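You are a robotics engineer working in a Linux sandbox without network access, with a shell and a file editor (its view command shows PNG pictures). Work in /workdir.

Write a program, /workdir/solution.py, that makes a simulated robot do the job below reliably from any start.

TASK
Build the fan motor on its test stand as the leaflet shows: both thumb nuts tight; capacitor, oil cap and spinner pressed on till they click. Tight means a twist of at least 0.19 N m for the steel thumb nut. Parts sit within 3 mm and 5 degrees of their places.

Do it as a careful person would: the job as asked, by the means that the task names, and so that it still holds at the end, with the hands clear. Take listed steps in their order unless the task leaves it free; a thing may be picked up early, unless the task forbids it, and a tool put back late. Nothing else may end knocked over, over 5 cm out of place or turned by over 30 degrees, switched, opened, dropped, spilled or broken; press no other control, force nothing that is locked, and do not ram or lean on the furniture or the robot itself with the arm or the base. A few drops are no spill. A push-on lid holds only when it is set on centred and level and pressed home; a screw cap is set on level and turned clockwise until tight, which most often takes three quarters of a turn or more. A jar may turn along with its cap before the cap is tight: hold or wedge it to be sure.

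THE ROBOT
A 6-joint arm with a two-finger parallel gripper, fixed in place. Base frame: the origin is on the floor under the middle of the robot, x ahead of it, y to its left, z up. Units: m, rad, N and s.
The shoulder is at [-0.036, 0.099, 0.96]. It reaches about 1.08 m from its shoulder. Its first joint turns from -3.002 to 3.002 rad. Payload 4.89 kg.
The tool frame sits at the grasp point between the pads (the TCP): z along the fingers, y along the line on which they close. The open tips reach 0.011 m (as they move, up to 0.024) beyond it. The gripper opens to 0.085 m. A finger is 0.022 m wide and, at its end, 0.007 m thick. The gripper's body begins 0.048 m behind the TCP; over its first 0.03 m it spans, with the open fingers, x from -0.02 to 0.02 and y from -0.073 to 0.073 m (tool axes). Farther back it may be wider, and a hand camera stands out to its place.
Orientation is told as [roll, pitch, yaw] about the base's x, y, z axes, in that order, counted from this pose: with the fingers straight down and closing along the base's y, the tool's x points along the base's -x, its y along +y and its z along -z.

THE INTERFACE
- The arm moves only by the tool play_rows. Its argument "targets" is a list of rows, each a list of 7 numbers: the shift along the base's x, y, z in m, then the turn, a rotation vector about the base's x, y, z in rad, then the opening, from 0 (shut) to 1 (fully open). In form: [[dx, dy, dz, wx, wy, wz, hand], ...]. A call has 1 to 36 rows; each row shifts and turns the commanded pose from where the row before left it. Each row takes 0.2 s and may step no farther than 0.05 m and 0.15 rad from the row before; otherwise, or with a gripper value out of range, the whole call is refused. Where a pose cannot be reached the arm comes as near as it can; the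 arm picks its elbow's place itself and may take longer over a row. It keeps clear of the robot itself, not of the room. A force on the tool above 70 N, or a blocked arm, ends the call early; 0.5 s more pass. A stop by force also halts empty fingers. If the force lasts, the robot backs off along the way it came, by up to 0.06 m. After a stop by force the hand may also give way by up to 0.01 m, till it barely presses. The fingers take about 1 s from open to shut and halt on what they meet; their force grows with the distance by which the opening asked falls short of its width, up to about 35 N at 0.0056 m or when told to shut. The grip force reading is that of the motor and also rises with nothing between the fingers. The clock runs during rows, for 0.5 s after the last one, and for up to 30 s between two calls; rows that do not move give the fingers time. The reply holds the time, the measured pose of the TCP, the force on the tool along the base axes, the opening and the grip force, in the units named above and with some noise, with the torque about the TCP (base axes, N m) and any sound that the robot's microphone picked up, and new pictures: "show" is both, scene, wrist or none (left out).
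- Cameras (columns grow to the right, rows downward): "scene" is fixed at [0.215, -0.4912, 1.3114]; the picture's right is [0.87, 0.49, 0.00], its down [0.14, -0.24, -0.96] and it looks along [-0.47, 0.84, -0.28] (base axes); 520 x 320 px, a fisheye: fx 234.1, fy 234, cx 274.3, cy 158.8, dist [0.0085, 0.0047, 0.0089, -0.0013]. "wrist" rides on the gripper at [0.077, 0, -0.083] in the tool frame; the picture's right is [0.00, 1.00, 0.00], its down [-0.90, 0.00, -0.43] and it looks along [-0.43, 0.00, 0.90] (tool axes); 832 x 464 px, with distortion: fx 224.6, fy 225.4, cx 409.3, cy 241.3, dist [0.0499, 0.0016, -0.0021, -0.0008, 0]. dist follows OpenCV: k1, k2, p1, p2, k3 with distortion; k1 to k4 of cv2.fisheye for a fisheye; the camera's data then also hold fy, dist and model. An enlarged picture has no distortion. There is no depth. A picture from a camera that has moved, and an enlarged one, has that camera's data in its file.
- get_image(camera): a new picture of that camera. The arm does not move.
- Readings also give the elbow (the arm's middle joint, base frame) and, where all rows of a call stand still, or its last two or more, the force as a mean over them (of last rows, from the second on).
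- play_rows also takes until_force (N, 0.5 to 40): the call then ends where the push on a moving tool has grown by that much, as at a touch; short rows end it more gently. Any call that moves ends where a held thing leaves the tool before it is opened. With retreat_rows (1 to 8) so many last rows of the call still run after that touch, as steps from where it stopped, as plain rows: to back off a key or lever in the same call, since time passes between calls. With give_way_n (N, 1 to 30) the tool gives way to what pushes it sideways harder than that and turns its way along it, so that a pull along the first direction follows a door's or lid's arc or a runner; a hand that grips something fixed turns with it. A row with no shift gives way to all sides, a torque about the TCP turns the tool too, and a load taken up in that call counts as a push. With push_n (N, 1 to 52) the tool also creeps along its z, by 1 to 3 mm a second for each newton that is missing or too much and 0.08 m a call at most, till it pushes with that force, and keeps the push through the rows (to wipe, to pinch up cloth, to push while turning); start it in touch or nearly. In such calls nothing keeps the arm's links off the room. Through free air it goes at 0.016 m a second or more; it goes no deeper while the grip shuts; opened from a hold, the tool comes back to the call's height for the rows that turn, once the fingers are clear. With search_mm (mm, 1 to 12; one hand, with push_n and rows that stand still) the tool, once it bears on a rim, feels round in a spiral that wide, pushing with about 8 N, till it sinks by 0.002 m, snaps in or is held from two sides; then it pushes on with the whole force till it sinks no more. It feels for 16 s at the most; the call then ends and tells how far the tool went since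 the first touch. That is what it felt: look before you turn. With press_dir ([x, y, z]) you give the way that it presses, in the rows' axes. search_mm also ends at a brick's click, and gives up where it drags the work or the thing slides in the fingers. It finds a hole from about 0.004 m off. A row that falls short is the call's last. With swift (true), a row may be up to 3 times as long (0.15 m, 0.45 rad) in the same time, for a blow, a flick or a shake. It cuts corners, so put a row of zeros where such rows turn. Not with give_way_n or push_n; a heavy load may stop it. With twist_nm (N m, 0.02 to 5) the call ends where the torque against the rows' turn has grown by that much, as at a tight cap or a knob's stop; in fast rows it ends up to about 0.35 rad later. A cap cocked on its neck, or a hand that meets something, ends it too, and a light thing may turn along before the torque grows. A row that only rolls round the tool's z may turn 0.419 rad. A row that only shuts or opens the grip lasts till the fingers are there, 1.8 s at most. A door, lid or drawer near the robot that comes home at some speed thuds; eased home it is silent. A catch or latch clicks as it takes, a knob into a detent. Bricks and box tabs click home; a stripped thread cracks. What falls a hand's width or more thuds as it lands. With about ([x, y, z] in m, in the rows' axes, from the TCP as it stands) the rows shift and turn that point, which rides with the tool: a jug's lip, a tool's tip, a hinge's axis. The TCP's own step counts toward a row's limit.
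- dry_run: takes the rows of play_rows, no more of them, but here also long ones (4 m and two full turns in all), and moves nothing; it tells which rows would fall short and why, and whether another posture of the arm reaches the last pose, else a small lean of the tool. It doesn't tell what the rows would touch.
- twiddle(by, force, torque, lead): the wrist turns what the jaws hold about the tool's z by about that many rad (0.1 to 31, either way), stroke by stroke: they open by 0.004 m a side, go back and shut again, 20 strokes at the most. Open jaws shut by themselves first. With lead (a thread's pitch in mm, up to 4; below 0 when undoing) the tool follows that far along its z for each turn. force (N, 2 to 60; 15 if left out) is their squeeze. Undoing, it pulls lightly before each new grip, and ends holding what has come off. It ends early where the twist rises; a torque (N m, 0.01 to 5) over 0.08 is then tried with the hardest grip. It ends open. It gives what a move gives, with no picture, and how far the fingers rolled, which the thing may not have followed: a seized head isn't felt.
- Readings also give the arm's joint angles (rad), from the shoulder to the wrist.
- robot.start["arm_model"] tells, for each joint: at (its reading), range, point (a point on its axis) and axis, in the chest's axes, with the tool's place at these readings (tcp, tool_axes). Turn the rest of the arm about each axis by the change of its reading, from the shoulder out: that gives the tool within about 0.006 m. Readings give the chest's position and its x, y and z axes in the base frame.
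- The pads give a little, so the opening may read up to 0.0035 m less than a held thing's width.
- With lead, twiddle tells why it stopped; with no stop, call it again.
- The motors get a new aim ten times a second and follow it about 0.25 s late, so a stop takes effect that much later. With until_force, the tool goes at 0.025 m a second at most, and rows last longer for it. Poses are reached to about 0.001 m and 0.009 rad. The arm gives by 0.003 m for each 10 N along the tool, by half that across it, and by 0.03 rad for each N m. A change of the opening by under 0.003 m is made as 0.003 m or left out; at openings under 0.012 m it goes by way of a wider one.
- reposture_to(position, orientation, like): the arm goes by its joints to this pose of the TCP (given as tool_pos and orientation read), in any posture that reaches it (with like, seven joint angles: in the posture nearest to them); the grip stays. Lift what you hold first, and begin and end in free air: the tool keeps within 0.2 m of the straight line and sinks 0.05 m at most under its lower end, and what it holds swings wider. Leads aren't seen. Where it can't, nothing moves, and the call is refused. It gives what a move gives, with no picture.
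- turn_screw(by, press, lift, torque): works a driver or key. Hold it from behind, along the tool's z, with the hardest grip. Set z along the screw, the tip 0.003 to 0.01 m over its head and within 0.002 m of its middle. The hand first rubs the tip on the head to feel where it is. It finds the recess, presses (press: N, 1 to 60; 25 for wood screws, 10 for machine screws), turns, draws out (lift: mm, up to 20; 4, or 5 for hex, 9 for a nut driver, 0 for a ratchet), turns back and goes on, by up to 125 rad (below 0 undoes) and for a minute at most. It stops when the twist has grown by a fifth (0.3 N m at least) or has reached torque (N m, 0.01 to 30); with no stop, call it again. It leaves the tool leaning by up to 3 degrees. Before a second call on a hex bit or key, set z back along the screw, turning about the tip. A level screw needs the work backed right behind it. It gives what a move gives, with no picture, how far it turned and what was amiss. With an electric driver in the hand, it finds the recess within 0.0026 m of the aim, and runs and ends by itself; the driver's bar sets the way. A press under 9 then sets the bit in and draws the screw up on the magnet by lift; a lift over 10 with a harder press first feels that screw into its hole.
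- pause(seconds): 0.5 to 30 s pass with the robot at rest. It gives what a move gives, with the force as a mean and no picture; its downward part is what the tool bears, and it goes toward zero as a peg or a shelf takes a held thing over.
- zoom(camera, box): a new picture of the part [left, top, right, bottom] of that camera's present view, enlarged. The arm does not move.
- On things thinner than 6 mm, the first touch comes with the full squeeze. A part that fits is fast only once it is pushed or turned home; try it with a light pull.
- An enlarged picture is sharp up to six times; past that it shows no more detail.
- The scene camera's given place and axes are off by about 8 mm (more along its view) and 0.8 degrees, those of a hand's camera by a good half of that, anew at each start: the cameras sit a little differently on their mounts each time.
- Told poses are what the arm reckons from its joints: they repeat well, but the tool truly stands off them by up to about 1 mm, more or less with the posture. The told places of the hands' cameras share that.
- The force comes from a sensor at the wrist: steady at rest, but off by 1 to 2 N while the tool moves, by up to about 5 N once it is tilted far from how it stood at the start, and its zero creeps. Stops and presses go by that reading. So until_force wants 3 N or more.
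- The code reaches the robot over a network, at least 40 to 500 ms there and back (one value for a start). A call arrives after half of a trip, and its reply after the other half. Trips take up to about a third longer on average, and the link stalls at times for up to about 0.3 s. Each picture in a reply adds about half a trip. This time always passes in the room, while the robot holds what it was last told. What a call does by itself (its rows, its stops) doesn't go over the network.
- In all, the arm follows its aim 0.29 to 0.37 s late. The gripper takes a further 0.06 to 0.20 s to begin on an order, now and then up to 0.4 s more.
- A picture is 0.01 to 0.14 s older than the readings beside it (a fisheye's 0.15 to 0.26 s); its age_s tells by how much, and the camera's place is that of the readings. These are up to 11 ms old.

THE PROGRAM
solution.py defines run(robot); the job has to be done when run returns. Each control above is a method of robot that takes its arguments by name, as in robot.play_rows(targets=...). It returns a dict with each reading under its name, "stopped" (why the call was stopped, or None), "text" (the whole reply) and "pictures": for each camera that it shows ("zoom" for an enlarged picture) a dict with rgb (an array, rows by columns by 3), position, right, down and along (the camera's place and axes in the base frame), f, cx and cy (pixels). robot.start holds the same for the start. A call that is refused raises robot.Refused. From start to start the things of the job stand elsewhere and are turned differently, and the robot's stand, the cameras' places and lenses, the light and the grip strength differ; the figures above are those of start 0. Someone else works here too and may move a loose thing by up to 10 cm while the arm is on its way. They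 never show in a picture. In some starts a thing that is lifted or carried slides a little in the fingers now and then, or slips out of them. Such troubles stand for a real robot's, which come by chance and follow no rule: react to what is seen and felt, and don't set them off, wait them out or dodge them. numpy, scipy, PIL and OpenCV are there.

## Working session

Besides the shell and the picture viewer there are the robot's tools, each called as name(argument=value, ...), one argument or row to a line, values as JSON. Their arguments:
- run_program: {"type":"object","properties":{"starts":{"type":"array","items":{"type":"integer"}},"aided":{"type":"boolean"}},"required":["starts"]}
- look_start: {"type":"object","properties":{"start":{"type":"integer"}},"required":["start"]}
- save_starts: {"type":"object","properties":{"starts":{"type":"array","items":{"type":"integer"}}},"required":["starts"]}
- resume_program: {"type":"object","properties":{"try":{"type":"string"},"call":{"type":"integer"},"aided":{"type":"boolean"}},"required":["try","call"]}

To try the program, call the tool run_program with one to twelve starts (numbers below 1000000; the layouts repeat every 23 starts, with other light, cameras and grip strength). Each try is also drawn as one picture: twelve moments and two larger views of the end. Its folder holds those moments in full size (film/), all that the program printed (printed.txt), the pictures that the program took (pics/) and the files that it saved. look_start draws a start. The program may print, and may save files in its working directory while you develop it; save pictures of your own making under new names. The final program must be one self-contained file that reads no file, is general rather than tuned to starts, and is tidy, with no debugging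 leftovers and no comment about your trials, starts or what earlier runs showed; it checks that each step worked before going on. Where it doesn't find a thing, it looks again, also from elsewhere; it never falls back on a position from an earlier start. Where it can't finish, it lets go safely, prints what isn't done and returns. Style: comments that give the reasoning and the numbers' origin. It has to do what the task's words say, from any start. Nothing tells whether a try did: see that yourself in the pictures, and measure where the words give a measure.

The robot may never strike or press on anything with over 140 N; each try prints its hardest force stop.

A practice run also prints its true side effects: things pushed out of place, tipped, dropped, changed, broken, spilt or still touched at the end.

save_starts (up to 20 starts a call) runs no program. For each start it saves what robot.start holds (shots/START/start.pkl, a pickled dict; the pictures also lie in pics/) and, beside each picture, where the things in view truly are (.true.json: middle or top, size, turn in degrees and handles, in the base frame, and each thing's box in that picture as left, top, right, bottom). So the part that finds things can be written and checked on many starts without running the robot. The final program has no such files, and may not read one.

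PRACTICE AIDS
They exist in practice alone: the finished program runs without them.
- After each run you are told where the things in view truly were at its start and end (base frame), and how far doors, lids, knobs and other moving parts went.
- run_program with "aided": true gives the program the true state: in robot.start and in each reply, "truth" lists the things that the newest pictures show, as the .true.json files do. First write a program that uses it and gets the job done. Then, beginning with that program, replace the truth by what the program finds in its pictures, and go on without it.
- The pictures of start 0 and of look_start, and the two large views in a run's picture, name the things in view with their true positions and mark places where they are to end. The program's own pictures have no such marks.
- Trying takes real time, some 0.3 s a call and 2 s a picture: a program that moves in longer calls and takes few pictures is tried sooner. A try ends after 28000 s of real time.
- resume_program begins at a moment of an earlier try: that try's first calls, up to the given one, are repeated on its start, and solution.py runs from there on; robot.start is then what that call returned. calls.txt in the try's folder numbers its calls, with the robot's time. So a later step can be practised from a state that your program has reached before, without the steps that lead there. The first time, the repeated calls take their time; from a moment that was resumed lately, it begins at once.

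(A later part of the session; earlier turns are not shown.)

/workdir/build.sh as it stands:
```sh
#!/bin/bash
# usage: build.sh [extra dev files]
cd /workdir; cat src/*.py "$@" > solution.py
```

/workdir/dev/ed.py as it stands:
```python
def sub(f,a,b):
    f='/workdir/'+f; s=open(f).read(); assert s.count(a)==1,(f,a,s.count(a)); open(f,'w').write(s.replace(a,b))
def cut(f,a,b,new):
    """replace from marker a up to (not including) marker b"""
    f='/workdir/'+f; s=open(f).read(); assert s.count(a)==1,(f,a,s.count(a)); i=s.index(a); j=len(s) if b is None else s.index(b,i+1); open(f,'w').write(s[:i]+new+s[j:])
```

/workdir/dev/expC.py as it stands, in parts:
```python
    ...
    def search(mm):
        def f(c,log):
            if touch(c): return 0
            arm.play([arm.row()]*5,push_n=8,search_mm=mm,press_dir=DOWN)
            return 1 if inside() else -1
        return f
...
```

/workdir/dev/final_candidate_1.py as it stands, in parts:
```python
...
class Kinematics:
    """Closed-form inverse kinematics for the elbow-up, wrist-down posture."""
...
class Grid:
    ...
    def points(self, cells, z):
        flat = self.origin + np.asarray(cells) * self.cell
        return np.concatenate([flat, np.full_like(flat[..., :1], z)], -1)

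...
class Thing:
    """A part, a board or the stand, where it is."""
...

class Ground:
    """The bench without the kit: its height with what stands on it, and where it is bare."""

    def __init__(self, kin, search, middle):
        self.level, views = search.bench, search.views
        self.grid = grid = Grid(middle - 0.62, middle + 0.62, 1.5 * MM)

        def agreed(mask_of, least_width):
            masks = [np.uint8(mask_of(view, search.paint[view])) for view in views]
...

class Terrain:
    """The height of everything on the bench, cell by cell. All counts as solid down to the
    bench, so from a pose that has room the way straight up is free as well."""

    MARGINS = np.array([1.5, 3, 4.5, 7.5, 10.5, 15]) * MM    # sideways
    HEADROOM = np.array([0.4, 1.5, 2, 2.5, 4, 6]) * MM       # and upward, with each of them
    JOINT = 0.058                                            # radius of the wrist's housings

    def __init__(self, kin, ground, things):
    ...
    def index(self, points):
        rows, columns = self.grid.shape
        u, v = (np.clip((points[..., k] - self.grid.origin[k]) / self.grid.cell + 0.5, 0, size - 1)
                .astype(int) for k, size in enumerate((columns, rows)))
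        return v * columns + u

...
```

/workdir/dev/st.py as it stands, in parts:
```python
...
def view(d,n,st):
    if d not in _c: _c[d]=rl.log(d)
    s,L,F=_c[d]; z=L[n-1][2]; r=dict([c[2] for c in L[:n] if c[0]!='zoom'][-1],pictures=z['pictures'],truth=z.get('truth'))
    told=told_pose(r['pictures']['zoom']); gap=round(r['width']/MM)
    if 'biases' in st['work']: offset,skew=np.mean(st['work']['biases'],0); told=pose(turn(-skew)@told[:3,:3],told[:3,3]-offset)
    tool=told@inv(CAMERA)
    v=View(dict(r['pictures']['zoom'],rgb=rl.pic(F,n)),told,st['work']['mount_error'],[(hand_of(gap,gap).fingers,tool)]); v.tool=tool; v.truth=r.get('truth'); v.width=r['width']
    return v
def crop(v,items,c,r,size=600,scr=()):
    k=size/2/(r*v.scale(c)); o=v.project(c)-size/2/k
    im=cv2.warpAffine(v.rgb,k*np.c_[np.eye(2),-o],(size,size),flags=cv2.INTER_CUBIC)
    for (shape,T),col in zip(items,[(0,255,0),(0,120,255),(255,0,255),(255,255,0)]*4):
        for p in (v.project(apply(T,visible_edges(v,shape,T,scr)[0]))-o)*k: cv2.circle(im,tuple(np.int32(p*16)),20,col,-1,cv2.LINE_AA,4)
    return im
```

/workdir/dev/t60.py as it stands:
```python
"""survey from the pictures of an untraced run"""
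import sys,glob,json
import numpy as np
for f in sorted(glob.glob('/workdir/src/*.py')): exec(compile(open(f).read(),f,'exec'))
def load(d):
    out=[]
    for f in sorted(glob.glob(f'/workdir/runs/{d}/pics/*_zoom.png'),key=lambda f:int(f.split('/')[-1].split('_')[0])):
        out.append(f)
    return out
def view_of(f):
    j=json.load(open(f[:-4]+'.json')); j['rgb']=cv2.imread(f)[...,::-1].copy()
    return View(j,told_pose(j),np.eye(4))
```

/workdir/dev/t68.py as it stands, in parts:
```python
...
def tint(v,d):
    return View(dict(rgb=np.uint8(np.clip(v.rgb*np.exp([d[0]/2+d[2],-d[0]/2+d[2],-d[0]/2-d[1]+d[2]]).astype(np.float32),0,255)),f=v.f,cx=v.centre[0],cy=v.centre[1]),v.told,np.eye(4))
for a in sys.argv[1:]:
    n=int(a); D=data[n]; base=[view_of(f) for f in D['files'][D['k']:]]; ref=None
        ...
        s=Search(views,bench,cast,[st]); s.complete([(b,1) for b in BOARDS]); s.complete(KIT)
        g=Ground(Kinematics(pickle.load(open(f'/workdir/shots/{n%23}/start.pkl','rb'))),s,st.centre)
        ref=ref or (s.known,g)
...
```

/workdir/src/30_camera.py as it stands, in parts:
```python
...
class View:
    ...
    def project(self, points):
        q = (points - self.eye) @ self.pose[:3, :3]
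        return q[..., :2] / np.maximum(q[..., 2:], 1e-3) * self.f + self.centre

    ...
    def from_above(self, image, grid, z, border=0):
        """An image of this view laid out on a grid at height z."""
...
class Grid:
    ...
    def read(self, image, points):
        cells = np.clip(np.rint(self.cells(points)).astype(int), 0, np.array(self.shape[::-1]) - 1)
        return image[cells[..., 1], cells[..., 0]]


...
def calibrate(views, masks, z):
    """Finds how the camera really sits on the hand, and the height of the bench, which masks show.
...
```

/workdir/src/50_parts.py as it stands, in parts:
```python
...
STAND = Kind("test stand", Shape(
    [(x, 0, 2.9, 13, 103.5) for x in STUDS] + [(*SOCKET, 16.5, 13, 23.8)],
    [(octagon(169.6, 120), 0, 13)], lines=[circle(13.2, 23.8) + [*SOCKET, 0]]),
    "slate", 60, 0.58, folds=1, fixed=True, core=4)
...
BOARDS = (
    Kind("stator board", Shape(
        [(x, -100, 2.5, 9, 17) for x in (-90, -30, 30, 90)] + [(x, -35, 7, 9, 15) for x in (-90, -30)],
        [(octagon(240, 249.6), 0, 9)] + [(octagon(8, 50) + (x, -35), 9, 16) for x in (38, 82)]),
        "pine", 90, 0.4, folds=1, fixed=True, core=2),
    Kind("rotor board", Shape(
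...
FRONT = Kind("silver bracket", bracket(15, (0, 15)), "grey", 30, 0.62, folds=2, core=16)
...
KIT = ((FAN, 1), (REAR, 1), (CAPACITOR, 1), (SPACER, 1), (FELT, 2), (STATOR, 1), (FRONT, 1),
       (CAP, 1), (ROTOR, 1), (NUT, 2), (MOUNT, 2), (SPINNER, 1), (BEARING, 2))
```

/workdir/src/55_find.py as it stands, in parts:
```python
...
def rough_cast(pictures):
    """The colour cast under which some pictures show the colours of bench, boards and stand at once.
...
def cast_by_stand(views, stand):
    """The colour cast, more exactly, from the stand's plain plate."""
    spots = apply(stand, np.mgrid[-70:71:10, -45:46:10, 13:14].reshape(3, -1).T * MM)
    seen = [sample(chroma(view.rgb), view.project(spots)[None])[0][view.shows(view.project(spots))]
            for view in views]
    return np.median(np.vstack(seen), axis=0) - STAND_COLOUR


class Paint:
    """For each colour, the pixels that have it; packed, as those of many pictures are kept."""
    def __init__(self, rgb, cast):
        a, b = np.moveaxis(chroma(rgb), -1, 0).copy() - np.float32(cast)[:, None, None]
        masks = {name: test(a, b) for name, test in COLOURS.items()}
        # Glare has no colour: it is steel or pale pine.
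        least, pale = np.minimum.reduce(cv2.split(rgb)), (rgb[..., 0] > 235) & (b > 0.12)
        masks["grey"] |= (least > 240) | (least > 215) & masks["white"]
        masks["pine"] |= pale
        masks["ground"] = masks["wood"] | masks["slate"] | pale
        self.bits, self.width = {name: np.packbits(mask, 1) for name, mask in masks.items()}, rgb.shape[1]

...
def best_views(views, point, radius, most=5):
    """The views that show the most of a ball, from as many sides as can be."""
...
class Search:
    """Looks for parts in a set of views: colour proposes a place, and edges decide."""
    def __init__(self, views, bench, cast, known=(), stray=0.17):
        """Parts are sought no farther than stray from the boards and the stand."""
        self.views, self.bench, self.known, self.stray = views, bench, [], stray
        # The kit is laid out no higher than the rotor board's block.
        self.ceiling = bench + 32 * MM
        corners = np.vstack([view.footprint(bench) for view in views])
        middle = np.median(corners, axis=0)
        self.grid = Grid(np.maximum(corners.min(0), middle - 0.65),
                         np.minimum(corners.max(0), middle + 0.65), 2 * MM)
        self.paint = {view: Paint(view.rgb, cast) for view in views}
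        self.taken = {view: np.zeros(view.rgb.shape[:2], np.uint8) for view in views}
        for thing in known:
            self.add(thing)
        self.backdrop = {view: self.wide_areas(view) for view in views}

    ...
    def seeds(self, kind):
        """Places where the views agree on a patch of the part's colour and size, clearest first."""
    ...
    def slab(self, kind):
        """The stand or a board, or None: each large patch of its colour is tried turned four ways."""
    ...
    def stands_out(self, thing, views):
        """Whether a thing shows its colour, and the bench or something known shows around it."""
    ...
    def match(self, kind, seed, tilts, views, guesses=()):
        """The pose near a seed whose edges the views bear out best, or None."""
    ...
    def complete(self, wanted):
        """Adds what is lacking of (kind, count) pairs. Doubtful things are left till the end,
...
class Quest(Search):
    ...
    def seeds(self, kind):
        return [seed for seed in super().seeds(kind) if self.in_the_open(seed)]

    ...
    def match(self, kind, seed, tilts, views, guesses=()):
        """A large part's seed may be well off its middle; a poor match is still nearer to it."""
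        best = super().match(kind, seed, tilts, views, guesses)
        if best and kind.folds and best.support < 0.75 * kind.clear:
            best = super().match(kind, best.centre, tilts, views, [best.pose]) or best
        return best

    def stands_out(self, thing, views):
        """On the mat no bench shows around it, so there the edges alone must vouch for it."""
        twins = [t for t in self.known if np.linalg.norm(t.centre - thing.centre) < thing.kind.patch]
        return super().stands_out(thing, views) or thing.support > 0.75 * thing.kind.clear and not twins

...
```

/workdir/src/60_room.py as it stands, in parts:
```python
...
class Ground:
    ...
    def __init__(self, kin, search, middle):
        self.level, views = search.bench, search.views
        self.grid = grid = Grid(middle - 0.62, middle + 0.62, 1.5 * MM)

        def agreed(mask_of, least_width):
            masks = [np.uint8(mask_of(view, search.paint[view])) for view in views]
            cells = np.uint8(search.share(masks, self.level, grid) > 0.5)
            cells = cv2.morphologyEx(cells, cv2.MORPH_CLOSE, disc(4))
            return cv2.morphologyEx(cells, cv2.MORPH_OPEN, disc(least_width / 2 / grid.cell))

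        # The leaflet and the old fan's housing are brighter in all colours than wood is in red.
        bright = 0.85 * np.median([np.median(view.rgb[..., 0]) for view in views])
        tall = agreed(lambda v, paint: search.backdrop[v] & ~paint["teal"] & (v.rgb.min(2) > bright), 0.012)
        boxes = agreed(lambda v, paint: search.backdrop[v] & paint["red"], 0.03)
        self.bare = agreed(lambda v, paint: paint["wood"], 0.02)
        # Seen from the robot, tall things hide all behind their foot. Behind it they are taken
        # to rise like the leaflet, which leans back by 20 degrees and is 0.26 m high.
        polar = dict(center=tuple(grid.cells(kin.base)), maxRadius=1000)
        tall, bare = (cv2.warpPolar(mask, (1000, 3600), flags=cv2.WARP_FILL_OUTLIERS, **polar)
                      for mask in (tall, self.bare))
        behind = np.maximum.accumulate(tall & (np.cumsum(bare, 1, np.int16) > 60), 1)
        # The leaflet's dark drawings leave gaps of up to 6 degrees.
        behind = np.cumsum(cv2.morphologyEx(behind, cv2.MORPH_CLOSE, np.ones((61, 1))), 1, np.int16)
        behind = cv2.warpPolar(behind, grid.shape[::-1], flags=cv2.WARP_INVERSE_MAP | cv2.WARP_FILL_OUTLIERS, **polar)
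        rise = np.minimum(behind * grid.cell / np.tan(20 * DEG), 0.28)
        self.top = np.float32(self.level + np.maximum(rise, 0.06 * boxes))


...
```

```bash
cd /workdir && cat src/90_build.py
```

```text
# ------------------------------------------------------------------- building

DOWN = [0.0, 0.0, -1.0]
TIGHT = 0.21    # N m: the 0.19 asked for, and the noise of the wrist's sensor


class Builder:
    """Fits the parts, one step at a time."""

    def __init__(self, robot):
        self.work = Workplace(robot)
        self.arm, self.carrier = self.work.arm, Carrier(self.work)

    def feel(self, rest):
        """Rubs the part round a spiral with a push of 4 N, till it sinks or is held from the side;
        tells whether it did. rest is the force that the wrist reads in free air."""
        arm, start = self.arm, self.arm.tool[:3, 3]
        # Steps and turns are 0.5 mm apart, the play of the closest fits, out to 3 mm.
        sweep = np.sqrt(4 * np.pi * np.arange(111))
        steps = np.diff(0.5 * MM * sweep[:, None] / (2 * np.pi) * heading(sweep), axis=0)
        for lot in np.split(steps, 22):
            # The robot's push goes by the wrist's reading, from which it takes off the part's weight.
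            arm.play([arm.row(step) for step in lot], push_n=float(4 + max(rest[2], -0.5)), press_dir=DOWN)
            self.carrier.check()
            if start[2] - arm.tool[2, 3] > 1.2 * MM or np.linalg.norm((arm.force - rest)[:2]) > 5:
                return True
        return False

    def sink(self, goal, height, rest):
        """Lowers the part to a height above its goal, feeling for the way where it meets a rim.
        Tells whether it got there."""
        def left():
            return (self.carrier.part - goal)[2, 3] - height

        arm, searches = self.arm, 0
        while left() > 2.5 * MM:
            before = left()
            aside = (arm.force - rest) * [1, 1, 0]
            if np.linalg.norm(aside) > 2.5:
                arm.play([arm.row(aside / STIFFNESS)])
            arm.lower(before + 1 * MM, 3.5)
            self.carrier.check()
            if before - left() < 1 * MM:
                searches += 1
                if searches > 4 or not self.feel(rest):
                    return False
        return True

    def beside(self, kind, home):
        """How far beside a place the top of the uppermost fitted part of a kind was seen:
        the play of all the fits below it adds up to a millimetre and more."""
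        tops = [at(thing.pose, kind.shape.height * UP) for thing in self.work.things
                if thing.fitted and thing.kind is kind]
        return (max(tops, key=lambda top: top[2]) - home[:3, 3]) * [1, 1, 0] if tops else np.zeros(3)

    def insert(self, step, goal):
        """Threads the part on and lets go of it."""
        arm, work, carrier = self.arm, self.work, self.carrier
        home = work.stand.pose @ step.place
        entry = step.rise - (goal - home)[2, 3]
        above = pose(p=self.beside(ROTOR if step.on_shaft else step.guide, home) + entry * UP) @ goal
        goal = pose(p=self.beside(step.guide, home)) @ goal
        if not carrier.bring(shift(z=0.012) @ above):
            raise Mishap(f"{step.kind.name}: it cannot be made out between the fingers")
        carrier.thing.pose = carrier.part
        T, support = work.fit_stand([work.snap(at(work.stand.pose, 0.03 * UP), 0.11)])
        if support < 0.35 * STAND.clear or np.linalg.norm((T - work.stand.pose)[:3, 3]) > 2 * MM:
            carrier.put_away()
            work.inspect()
            raise Mishap("the test stand is not where it was")
        # The joints stick by up to 0.5 mm; the second approach takes out what the first leaves.
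        for clearance in (0.008, 0.004):
            carrier.carry([shift(z=clearance) @ above @ inv(carrier.held)], 0.002, until_force=4)
        # A catch begins to resist up to 3 mm above home.
        rest, floor = arm.force, 3 * MM * step.clicks
        if not self.sink(goal, max(entry - 0.012, floor), rest) and (carrier.part - above)[2, 3] > -3 * MM:
            arm.nudge(0.012 * UP)
            raise Mishap(f"{step.kind.name}: it does not go on")
        if np.linalg.norm((goal - above)[:2, 3]) > 0.4 * MM:
            # Once it is over the end of the shaft, the part draws the shaft upright.
            arm.nudge((goal - carrier.part)[:3, 3] * [1, 1, 0])
        if self.sink(goal, floor, rest):
            if step.clicks:
                self.push_home((carrier.part - goal)[2, 3], (12, 30))
            else:
                arm.lower(max((carrier.part - goal)[2, 3] + 1 * MM, 0.5 * MM), 3.5)
        carrier.let_go()

    def push_home(self, depth, forces):
        """Pushes down ever harder until something clicks."""
        arm, clicks, floor = self.arm, self.arm.clicks, self.arm.tool[2, 3] - depth
        for force in forces:
            if arm.clicks == clicks:
                arm.lower(max(arm.tool[2, 3] - floor, 0) + force / STIFFNESS + 2 * MM, force)

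    def press(self, thing, height, forces):
        """Presses a part down by a height with the finger tips, 12 mm apart: astride stud or shaft."""
        arm, work = self.arm, self.work
        # A leaning hand presses with the lower edge of its tips, 11 mm from their middle.
        tips = [pose(turn([0, np.pi + lean, 0])) @ shift(11 * MM * np.sign(lean), 0, -tip_reach(0))
                for lean in np.arange(-40, 41, 10) * DEG]
        tops = thing.pose @ spin(np.arange(24) * 15 * DEG) @ shift(z=thing.kind.shape.height)
        poses = (tops[:, None] @ np.array(tips)).reshape(-1, 4, 4)
        # Room is judged with the fingers a little wider, as they need no margin toward the shaft.
        cost = work.terrain(thing).rate(shift(z=-height) @ poses, hand_of(16, 16).lots, height + 0.02)
        if np.isfinite(cost).any():
            work.travel(shift(z=0.01) @ poses[cost.argmin()], 12 * MM)
            arm.lower(0.012, 3.5)
            self.push_home(height, forces)
            arm.nudge(0.02 * UP)

    def stroke(self, nut, home):
        """The tool poses of the best clockwise stroke that shaft, stack and reach leave room for.

        The nut's rim has twelve flats and closing pads turn it to the nearest, so a stroke is
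        a whole number of flats, in four rows each.
        """
        grasps, costs = (v[:480] for v in NUT_GRIP.grasps)
        poses = home @ spin(-np.arange(48) * 7.5 * DEG)[:, None] @ grasps
        rates = self.work.terrain(nut).rate(poses, NUT_GRIP.hand.lots, 0.02) + costs
        strokes = []
        for count in (5, 9, 13, 17):
            worst = np.max([np.roll(rates, -k, 0) for k in range(count)], 0) + 40 / count
            first, k = np.unravel_index(worst.argmin(), worst.shape)
            strokes.append((worst[first, k], np.roll(poses[:, k], -first, 0)[:count]))
        cost, poses = min(strokes, key=lambda stroke: stroke[0])
        if not np.isfinite(cost):
            raise Trouble("there is no room to turn the thumb nut")
        return poses

    def screw(self, nut, step, height):
        """Runs a nut down from a height; tells whether it has twice borne the twist asked for.

        The wrist's zero shifts by 0.1 N m as a leaning hand swings round, so the twist is read at
        rest: as what the torque falls by when the fingers open at the end of a stroke.
        """
        arm, home = self.arm, self.work.stand.pose @ step.place
        poses, stiff, proofs = self.stroke(nut, home), 0, 0
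        self.work.travel(shift(z=0.025) @ poses[0], NUT_GRIP.opening)
        arm.follow(poses[0], step=0.004, until_force=6)
        # The thread's pitch is 1 mm; three turns more leave room for strokes that slip.
        for _ in range(int((height / MM + 3) * 48 / (len(poses) - 1))):
            free = arm.force
            arm.grip(NUT_GRIP.shut)
            pull = arm.force - free
            if abs(arm.width - NUT_GRIP.width) > 3 * MM:
                break
            # On a tight nut the pads slip over the rim's corners, which limits the twist. It peaks
            # once for each flat, so from then on the strokes end at changing places.
            stroke = poses[:len(poses) - stiff % 4]
            went = arm.play(arm.rows(stroke[1:], stroke[0]))
            loaded = arm.load(home[:3, 3])
            arm.grip(NUT_GRIP.opening)
            force, torque = loaded - arm.load(home[:3, 3])
            if torque[2] >= TIGHT:
                proofs += 1
                print(f"the {nut.kind.name} bears a twist of {torque[2]:.2f} N m")
            elif stiff or proofs or torque[2] > TIGHT / 3:
                stiff += 1
            if proofs == 2 or not went:
                break
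            # The stud's pull on the shut fingers tells which way the stroke is off centre.
            poses = pose(p=0.4 * (pull + force) * [1, 1, 0] / STIFFNESS) @ poses
            arm.play(arm.rows(poses[len(stroke) - 2::-1], stroke[-1]) + [arm.row()])
        arm.grip(NUT_GRIP.opening)
        arm.nudge(0.025 * UP)
        return proofs == 2

    def seat(self, thing, step):
        """Looks at the motor. Tells how far above its place a part sits, or None if it is
        beside the place, askew or not to be seen."""
        kind, work = thing.kind, self.work
        views = work.inspect(step.place[2, 3])
        homes = work.stand.pose @ step.place @ (spin(np.arange(24) * 15 * DEG) if kind is FAN else likenesses(kind))
        home = min(homes, key=lambda T: angle(T[:3, 0], thing.pose[:3, 0]))
        hiding = screens(home[:3, 3], 0.06, work.others(thing))

        def on_axis(views):
            starts = home @ pose(p=np.outer(np.arange(0, step.turns + 4 * MM, 3 * MM), UP))
            fits = [work.fit_rotor(views, thing)] if kind is ROTOR else [Thing(kind, *fit_edges(
                kind.shape, T, views, 3 * MM, play_of(kind.shape, T, T[:3, 3], 2 * MM * np.eye(3), 2 * DEG * np.eye(3)),
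                hiding)) for T in starts]
            return max(fits, key=lambda fit: fit.support)

        best = on_axis(views)
        if best.support < 0.8 * kind.clear:
            views = work.look(at(home, kind.core + step.rise / 3 * UP), kind.shape.radius + 0.015 + step.rise / 2,
                              0.22, 3, thing)
            best, search = on_axis(views), work.quest(views, kind, thing)
            for height in np.arange(0, step.rise + 0.01, 0.01):
                rival = search.match(kind, at(home, kind.core + height * UP), [(0, 45 * DEG)], views)
                if rival and rival.support > max(best.support + 0.05, 0.7 * kind.clear):
                    best = rival
        if best.support < 0.55 * kind.clear:
            return None
        thing.pose, thing.support = best.pose, best.support
        off = inv(home) @ best.pose
        askew = max(angle(off[:3, 2], UP), np.arcsin(abs(off[1, 0])) if kind.folds == 2 else 0)
        return off[2, 3] if np.hypot(*off[:2, 3]) < 3.5 * MM and askew < 6 * DEG else None

    def finish(self, thing, step, clicks):
        """Screws or presses home a part that lies at its place, and checks it. Tells whether it
        is home; if not, it has to be taken anew. clicks is their count before the step."""
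        fast = False
        for tries in range(4):
            height = self.seat(thing, step)
            fast = fast or step.clicks and self.arm.clicks > clicks
            if height is None or height > step.turns + 0.02:
                break
            # Heights are seen to about 1 mm.
            if abs(height) < 2 * MM and (fast or not (step.turns or step.clicks)):
                return True
            if tries == 3 and abs(height) < 1.2 * MM:
                print(f"the {step.kind.name} is at its place, but nothing has shown that it is fast")
                return True
            if step.turns and tries < 3:
                fast = self.screw(thing, step, max(height, 0))
            elif step.clicks and tries < 3:
                self.press(thing, max(height, 0), (12, 30, 40))
            elif not step.kind.folds and tries == 0:
                self.press(thing, max(height, 0), (6,))
            else:
                break
        if fast:
            raise Trouble(f"the {step.kind.name} is fast, but not seen at its place")
        return False

    def in_the_way(self, thing):
        """Whether a loose part lies within 3 mm of where stator or capacitor will come down."""
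        x, y, _ = apply(inv(self.work.stand.pose), thing.skin).T / MM
        return ((abs(x) < 46) & (abs(y) < 32) | (np.hypot(x - SOCKET[0], y - SOCKET[1]) < 16)).any()

    def clear_stand(self):
        """Lays aside the loose parts that would otherwise be built in."""
        for thing in filter(self.in_the_way, self.work.loose()):
            shunned = []
            for _ in range(5):
                with suppress(Mishap):
                    self.carrier.put_away()
                    thing = self.work.track(thing)
                    terrain = self.work.terrain(thing)
                    move = self.in_the_way(thing) and best_move(
                        terrain, thing, stopovers(terrain, thing), 0.03, shunned)
                    if not move:
                        break
                    shunned.append(move.pick)
                    self.carrier.take(thing, move)
                    self.carrier.set_down(move.goal)

    def planned(self, thing, step, shunned=()):
        work = self.work
        return plan(work.terrain(thing), thing, step.goals(work.stand.pose), step.rise - step.turns + 0.008, shunned)

    def choose(self, step):
        """The loose part that is easiest to fit in a step."""
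        def effort(thing):
            move, arrives = self.planned(thing, step)
            return move.cost + 10 * (not arrives) if move else np.inf

        loose = self.work.loose(step.kind) or [self.work.seek(step.kind)]
        return min(loose, key=effort) if len(loose) > 1 else loose[0]

    def convey(self, thing, step, shunned):
        """Takes a part to its place, or to a stopover on the way. A grasp that fails is shunned."""
        move, arrives = self.planned(thing, step, shunned)
        if move is None:
            raise Trouble(f"the {step.kind.name} cannot be gripped where it lies")
        tilt, thing.relaid = thing.tilt, False
        try:
            self.carrier.take(thing, move)
            if arrives:
                self.insert(step, move.goal)
            else:
                self.carrier.set_down(move.goal)
                thing.relaid = thing.tilt > max(tilt - 20 * DEG, 50 * DEG)
        except Mishap:
            shunned.append(move.pick)
            raise

    def fit(self, step):
        """Does one step. Every round starts from what is seen, so it also mends what went wrong
        in the round before; even a part that slipped out may have fallen into its place."""
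        thing, shunned, clicks = self.choose(step), [], self.arm.clicks
        for _ in range(10):
            try:
                self.carrier.put_away()
                place = at(self.work.stand.pose, step.place[:3, 3])
                if np.linalg.norm((thing.centre - place)[:2]) < 0.05 and self.finish(thing, step, clicks):
                    thing.fitted = True
                    return
                thing = self.work.track(thing)
                self.convey(thing, step, shunned)
            except Mishap as mishap:
                print(f"{mishap}; trying again")
        raise Trouble(f"the {step.kind.name} could not be fitted")

    def withdraw(self):
        """Puts down what the hand holds and takes it well clear of the work."""
        for _ in range(3):
            with suppress(Mishap, self.arm.robot.Refused):
                self.carrier.put_away()
                azimuth = self.arm.kin.azimuth(self.work.stand.centre)
                self.work.travel(pose(tool_axes(azimuth), self.work.spot(0.55, azimuth) + 0.3 * UP))
                return


def run(robot):
    builder, done = Builder(robot), 0
    try:
        builder.work.survey()
        builder.work.take_stock()
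        builder.work.inspect()
        builder.clear_stand()
        for step in STEPS:
            builder.fit(step)
            done += 1
            print(f"{step.kind.name} fitted")
    except (Trouble, Mishap, robot.Refused) as trouble:
        print(f"stopped: {trouble}. Not done: " + ", ".join(step.kind.name for step in STEPS[done:]))
    finally:
        # Before the survey is done, the hand is empty and high above the bench.
        if builder.work.ground:
            builder.withdraw()
```

```bash
cd /workdir && python3 - <<'E'
exec(open('dev/ed.py').read())
sub('src/60_room.py','''        bright = 0.85 * np.median([np.median(view.rgb[..., 0]) for view in views])
        tall = agreed(lambda v, paint: search.backdrop[v] & ~paint["teal"] & (v.rgb.min(2) > bright), 0.012)
''','''        gains = np.exp([0, search.cast[0], search.cast.sum()], dtype=np.float32)    # undo the cast
        bright = np.median([np.median(view.rgb[..., 0]) for view in views]) / gains
        tall = agreed(lambda v, paint: search.backdrop[v] & ~paint["teal"] & (v.rgb > bright).all(2), 0.012)
''')
sub('src/55_find.py','self.views, self.bench, self.known, self.stray = views, bench, [], stray','self.views, self.bench, self.cast, self.known, self.stray = views, bench, cast, [], stray')
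E
cat > dev/t69.py <<'E'
exec(open('/workdir/dev/t60.py').read())
import pickle,time
data=pickle.load(open('/workdir/dev/casts.pkl','rb'))
D=data[1017]; views=[view_of(f) for f in D['files'][D['k']:]]; cast=rough_cast([v.rgb for v in views])
me,bench=calibrate(views,[Paint(v.rgb,cast)['bench'] for v in views],.76)
st=Search(views,bench,cast).slab(STAND); cast=cast_by_stand(views,st.pose)
s=Search(views,bench,cast,[st]); s.complete([(b,1) for b in BOARDS]); s.complete([k for k in KIT if k[0] is not FRONT])
p=np.array([.45,.755,.774]); print(np.round(s.seeds(FRONT),3)[:8])
vs=best_views(views,p,FRONT.patch)
t=s.match(FRONT,p,np.vstack(FRONT.tilts),vs); print(t and (t.centre,t.support,s.stands_out(t,vs)))
ims=[]
for v in vs:
    u,w=v.project(p).astype(int); crop=lambda im: cv2.getRectSubPix(im,(240,200),(float(u),float(w)))
    m=np.dstack([s.paint[v]['grey']*255,s.backdrop[v]*120,s.taken[v]*200]).astype(np.uint8)
    ims.append(np.vstack([crop(v.rgb[...,::-1].copy()),crop(m)]))
cv2.imwrite('/tmp/m.png',np.hstack(ims))
E
export OMP_NUM_THREADS=1 OPENBLAS_NUM_THREADS=1; python3 dev/t69.py
```

```text
[[0.612 0.725 0.788]
 [0.464 0.729 0.788]
 [0.552 0.775 0.772]]
(array([0.4506235 , 0.75546059, 0.77547641]), np.float64(0.7063840107684387), np.True_)
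```

View /tmp/m.png

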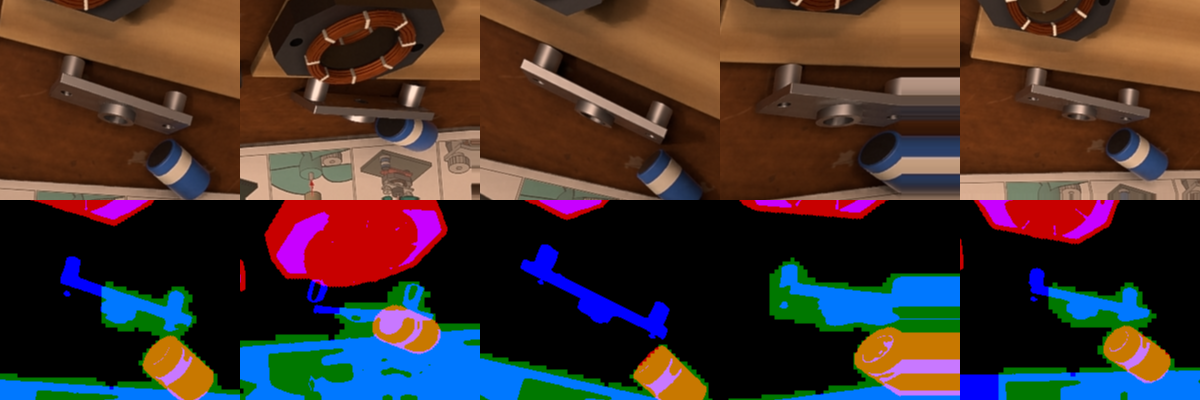

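```bash
cd /workdir && cat > dev/t70.py <<'E'
exec(open('/workdir/dev/t68.py').read().split('for a in sys.argv')[0])
src=open('/workdir/dev/final_candidate_1.py').read(); a=src.index('class Ground:'); b=src.index('class Terrain:'); exec(src[a:b].replace('class Ground','class Old'))
for a in sys.argv[1:]:
    n=int(a); D=data[n]; base=[view_of(f) for f in D['files'][D['k']:]]; ref=None; kin=Kinematics(pickle.load(open(f'/workdir/shots/{n%23}/start.pkl','rb'))); out=[]
    me,bench=calibrate(base,[Paint(v.rgb,D['true'])['bench'] for v in base],.76)
    for d in ([0,0,0],[.2,.1,0],[-.15,-.15,0]):
        views=[tint(v,d) for v in base]
        for v,b in zip(views,base): v.pose=b.pose
        s=Search(views,bench,cast_by_stand(views,D['T']),[Thing(STAND,D['T'])])
        ref=ref or Old(kin,s,D['T'][:3,3]); g=Ground(kin,s,D['T'][:3,3])
        near=np.linalg.norm((g.grid.points(np.indices(g.grid.shape[::-1]).T,0)-kin.base)[...,:2],axis=2)<1.08
        out.append('less %.4f more %.4f'%(((ref.top-g.top>.02)&near).mean(),((g.top-ref.top>.02)&near).mean()))
    print(n,np.round(D['true'],2),'%.3f'%((ref.top>bench+.01)&near).mean(),' | '.join(out),flush=True)
E
export OMP_NUM_THREADS=1 OPENBLAS_NUM_THREADS=1; (python3 dev/t70.py 1012 1013 1014 1015 1016 1017 1018 1019 56 36 34 > /tmp/a1.txt 2>&1 & python3 dev/t70.py 1020 1021 1022 1023 1001 1002 1007 6 64 2 35 > /tmp/a2.txt 2>&1; wait); cat /tmp/a1.txt /tmp/a2.txt
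```

```text
1012 [0.09 0.16] 0.013 less 0.0000 more 0.0001 | less 0.0111 more 0.0000 | less 0.0000 more 0.0001
1013 [0.01 0.1 ] 0.035 less 0.0001 more 0.0000 | less 0.0002 more 0.0000 | less 0.0001 more 0.0000
1014 [0.01 0.04] 0.019 less 0.0009 more 0.0000 | less 0.0010 more 0.0000 | less 0.0011 more 0.0000
1015 [0.1  0.17] 0.029 less 0.0010 more 0.0000 | less 0.0010 more 0.0000 | less 0.0013 more 0.0005
1016 [0.07 0.16] 0.010 less 0.0000 more 0.0000 | less 0.0000 more 0.0000 | less 0.0000 more 0.0001
1017 [0.23 0.23] 0.049 less 0.0000 more 0.0081 | less 0.0009 more 0.0081 | less 0.0000 more 0.0087
1018 [0.04 0.08] 0.061 less 0.0054 more 0.0000 | less 0.0054 more 0.0002 | less 0.0046 more 0.0000
1019 [0.03 0.11] 0.009 less 0.0006 more 0.0000 | less 0.0006 more 0.0000 | less 0.0000 more 0.0000
56 [ 0.04 -0.03] 0.046 less 0.0080 more 0.0000 | less 0.0326 more 0.0000 | less 0.0277 more 0.0000
36 [-0.04  0.05] 0.072 less 0.0131 more 0.0000 | less 0.0133 more 0.0000 | less 0.0131 more 0.0000
34 [0.04 0.11] 0.004 less 0.0000 more 0.0000 | less 0.0027 more 0.0000 | less 0.0000 more 0.0001
1020 [0.03 0.13] 0.022 less 0.0015 more 0.0000 | less 0.0014 more 0.0000 | less 0.0015 more 0.0000
1021 [0.09 0.18] 0.030 less 0.0000 more 0.0002 | less 0.0006 more 0.0001 | less 0.0000 more 0.0005
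1022 [0.04 0.08] 0.037 less 0.0002 more 0.0000 | less 0.0167 more 0.0000 | less 0.0000 more 0.0000
1023 [0.06 0.15] 0.005 less 0.0000 more 0.0000 | less 0.0001 more 0.0000 | less 0.0000 more 0.0001
1001 [0.1  0.15] 0.031 less 0.0002 more 0.0000 | less 0.0113 more 0.0000 | less 0.0003 more 0.0000
1002 [0.09 0.12] 0.054 less 0.0000 more 0.0000 | less 0.0000 more 0.0000 | less 0.0001 more 0.0000
1007 [0.09 0.19] 0.023 less 0.0000 more 0.0000 | less 0.0000 more 0.0000 | less 0.0000 more 0.0000
6 [-0.03  0.  ] 0.085 less 0.0291 more 0.0000 | less 0.0291 more 0.0000 | less 0.0288 more 0.0004
64 [0.1  0.19] 0.020 less 0.0000 more 0.0000 | less 0.0177 more 0.0000 | less 0.0000 more 0.0017
2 [0.12 0.22] 0.012 less 0.0001 more 0.0000 | less 0.0002 more 0.0000 | less 0.0002 more 0.0062
35 [-0.01  0.06] 0.038 less 0.0083 more 0.0000 | less 0.0083 more 0.0000 | less 0.0084 more 0.0000
```

```bash
cd /workdir && for r in 1023 1012; do echo $r; awk '{t=$2; k=$4; if(k=="zoom"){ if(n>14) printf "[%d-%d: %d moves, t%d] ", s,$1,n,t; n=0; s=$1} else n++}' runs/032_start$r/calls.txt; echo; done; ls runs/032_start1023/film
```

```text
1023
[163-183: 19 moves, t411] [271-310: 38 moves, t658] [340-375: 34 moves, t771] [405-437: 31 moves, t873] [461-486: 24 moves, t959] [531-554: 22 moves, t1081] [668-685: 16 moves, t1349] [707-724: 16 moves, t1431] [759-1068: 308 moves, t2045] [1101-1190: 88 moves, t2351] [1245-1264: 18 moves, t2505] [1317-1341: 23 moves, t2654] [1362-1380: 17 moves, t2737] 
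1012
[307-351: 43 moves, t698] [375-436: 60 moves, t849] [458-475: 16 moves, t923] [565-582: 16 moves, t1130] [616-737: 120 moves, t1479] [773-890: 116 moves, t1822] [974-1006: 31 moves, t2039] 
00_0s.png
01_45s.png
02_137s.png
03_290s.png
04_457s.png
05_701s.png
06_960s.png
07_1183s.png
08_1461s.png
09_1996s.png
10_2460s.png
11_2881s.png
```

```bash
cd /workdir && python3 - <<'E'
exec(open('dev/ed.py').read())
sub('src/55_find.py','''        # Glare has no colour: it is steel or pale pine.
''','''        # Glare has no colour: it is steel, paper or pale pine, whatever the cast makes of it.
''')
sub('src/55_find.py','''        masks["pine"] |= pale
''','''        masks["pine"] |= pale
        masks["slate"] &= rgb[..., 0] < 245
''')
E
cat > dev/t71.py <<'E'
exec(open('/workdir/dev/t70.py').read().split('for a in sys.argv[1:]:\n    n=')[0])
ims=[]
for a in sys.argv[1:]:
    n=int(a); D=data[n]; views=[view_of(f) for f in D['files'][D['k']:]]; kin=Kinematics(pickle.load(open(f'/workdir/shots/{n%23}/start.pkl','rb')))
    me,bench=calibrate(views,[Paint(v.rgb,D['true'])['bench'] for v in views],.76)
    s=Search(views,bench,D['true'],[Thing(STAND,D['T'])]); o=Old(kin,s,D['T'][:3,3]); g=Ground(kin,s,D['T'][:3,3])
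    im=np.zeros((*g.grid.shape,3),np.uint8)
    for v in views[:18]:
        f=v.from_above(v.rgb[...,::-1].copy(),g.grid,bench); m=v.from_above(np.ones(v.rgb.shape[:2],np.uint8),g.grid,bench)>0; im[m]=f[m]
    for G,c in ((o,(0,0,255)),(g,(0,255,0))):
        cv2.drawContours(im,cv2.findContours(np.uint8(G.top>bench+.01),cv2.RETR_LIST,cv2.CHAIN_APPROX_NONE)[0],-1,c,4 if G is o else 2)
    ims.append(cv2.resize(im,(600,600),interpolation=cv2.INTER_AREA))
cv2.imwrite('/tmp/m.png',np.vstack([np.hstack(ims[:2]),np.hstack(ims[2:])]))
E
export OMP_NUM_THREADS=1 OPENBLAS_NUM_THREADS=1; python3 dev/t70.py 1012 64 1022 56 1001 > /tmp/a1.txt & python3 dev/t71.py 6 36 1017 56; wait; cat /tmp/a1.txt
```

```text
1012 [0.09 0.16] 0.013 less 0.0000 more 0.0001 | less 0.0000 more 0.0001 | less 0.0000 more 0.0001
64 [0.1  0.19] 0.022 less 0.0000 more 0.0000 | less 0.0000 more 0.0000 | less 0.0000 more 0.0001
1022 [0.04 0.08] 0.037 less 0.0002 more 0.0000 | less 0.0002 more 0.0000 | less 0.0000 more 0.0000
56 [ 0.04 -0.03] 0.046 less 0.0080 more 0.0000 | less 0.0081 more 0.0000 | less 0.0277 more 0.0000
1001 [0.1  0.15] 0.031 less 0.0002 more 0.0000 | less 0.0005 more 0.0000 | less 0.0003 more 0.0000
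```

View /tmp/m.png

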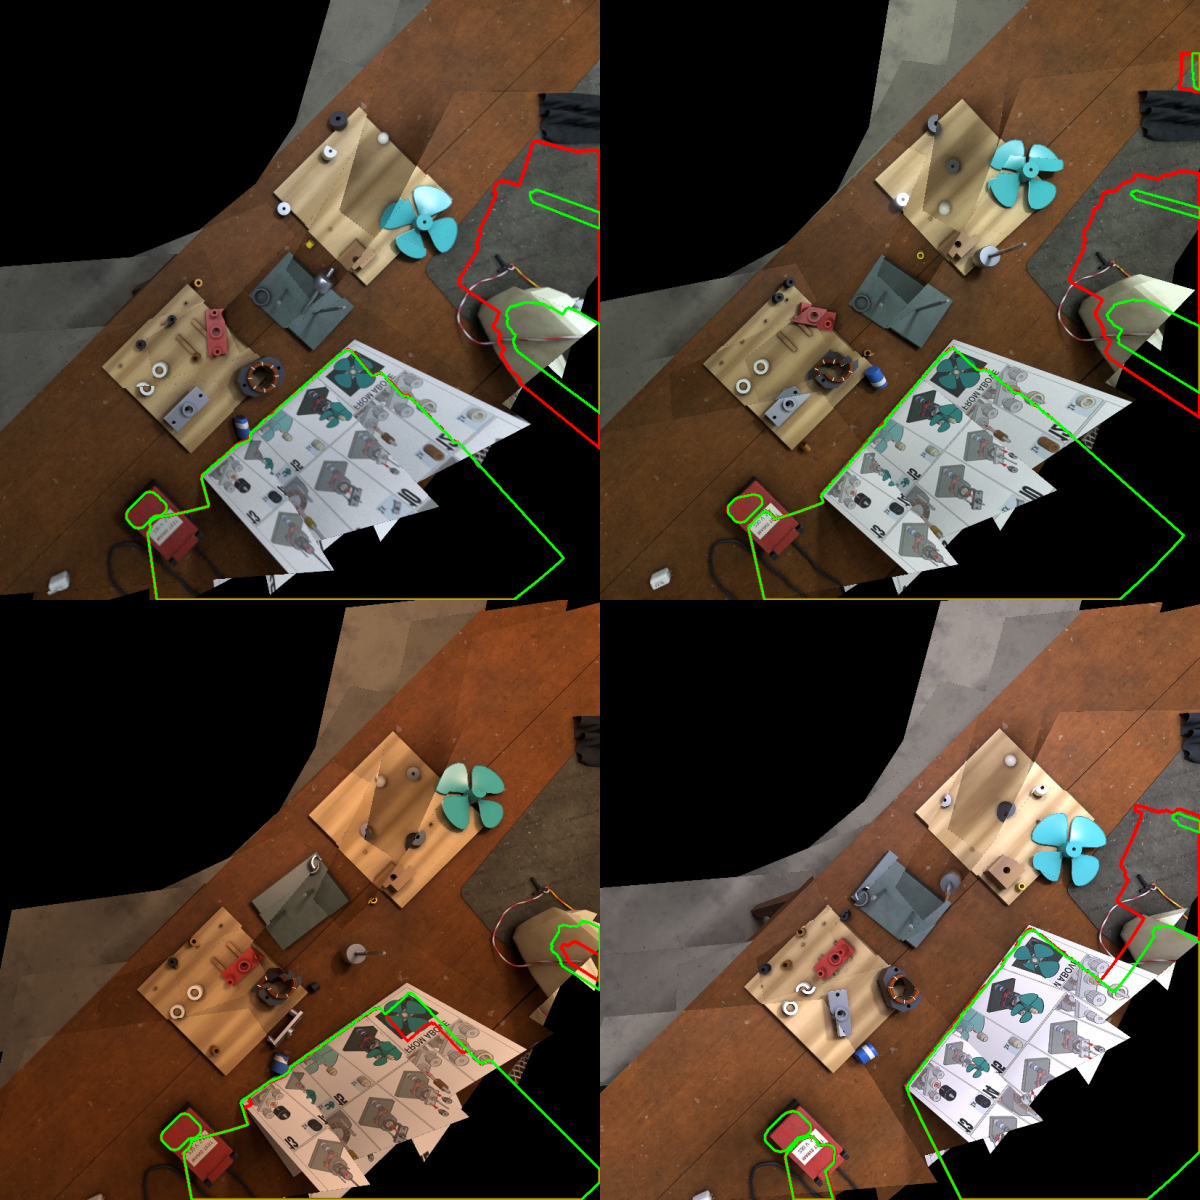

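```bash
cd /workdir && ./build.sh && cp solution.py dev/final_candidate_2.py && awk 'length>120' solution.py; ./build.sh dev/wrap.py && python3 -m py_compile solution.py
```

```text
(no output)
```

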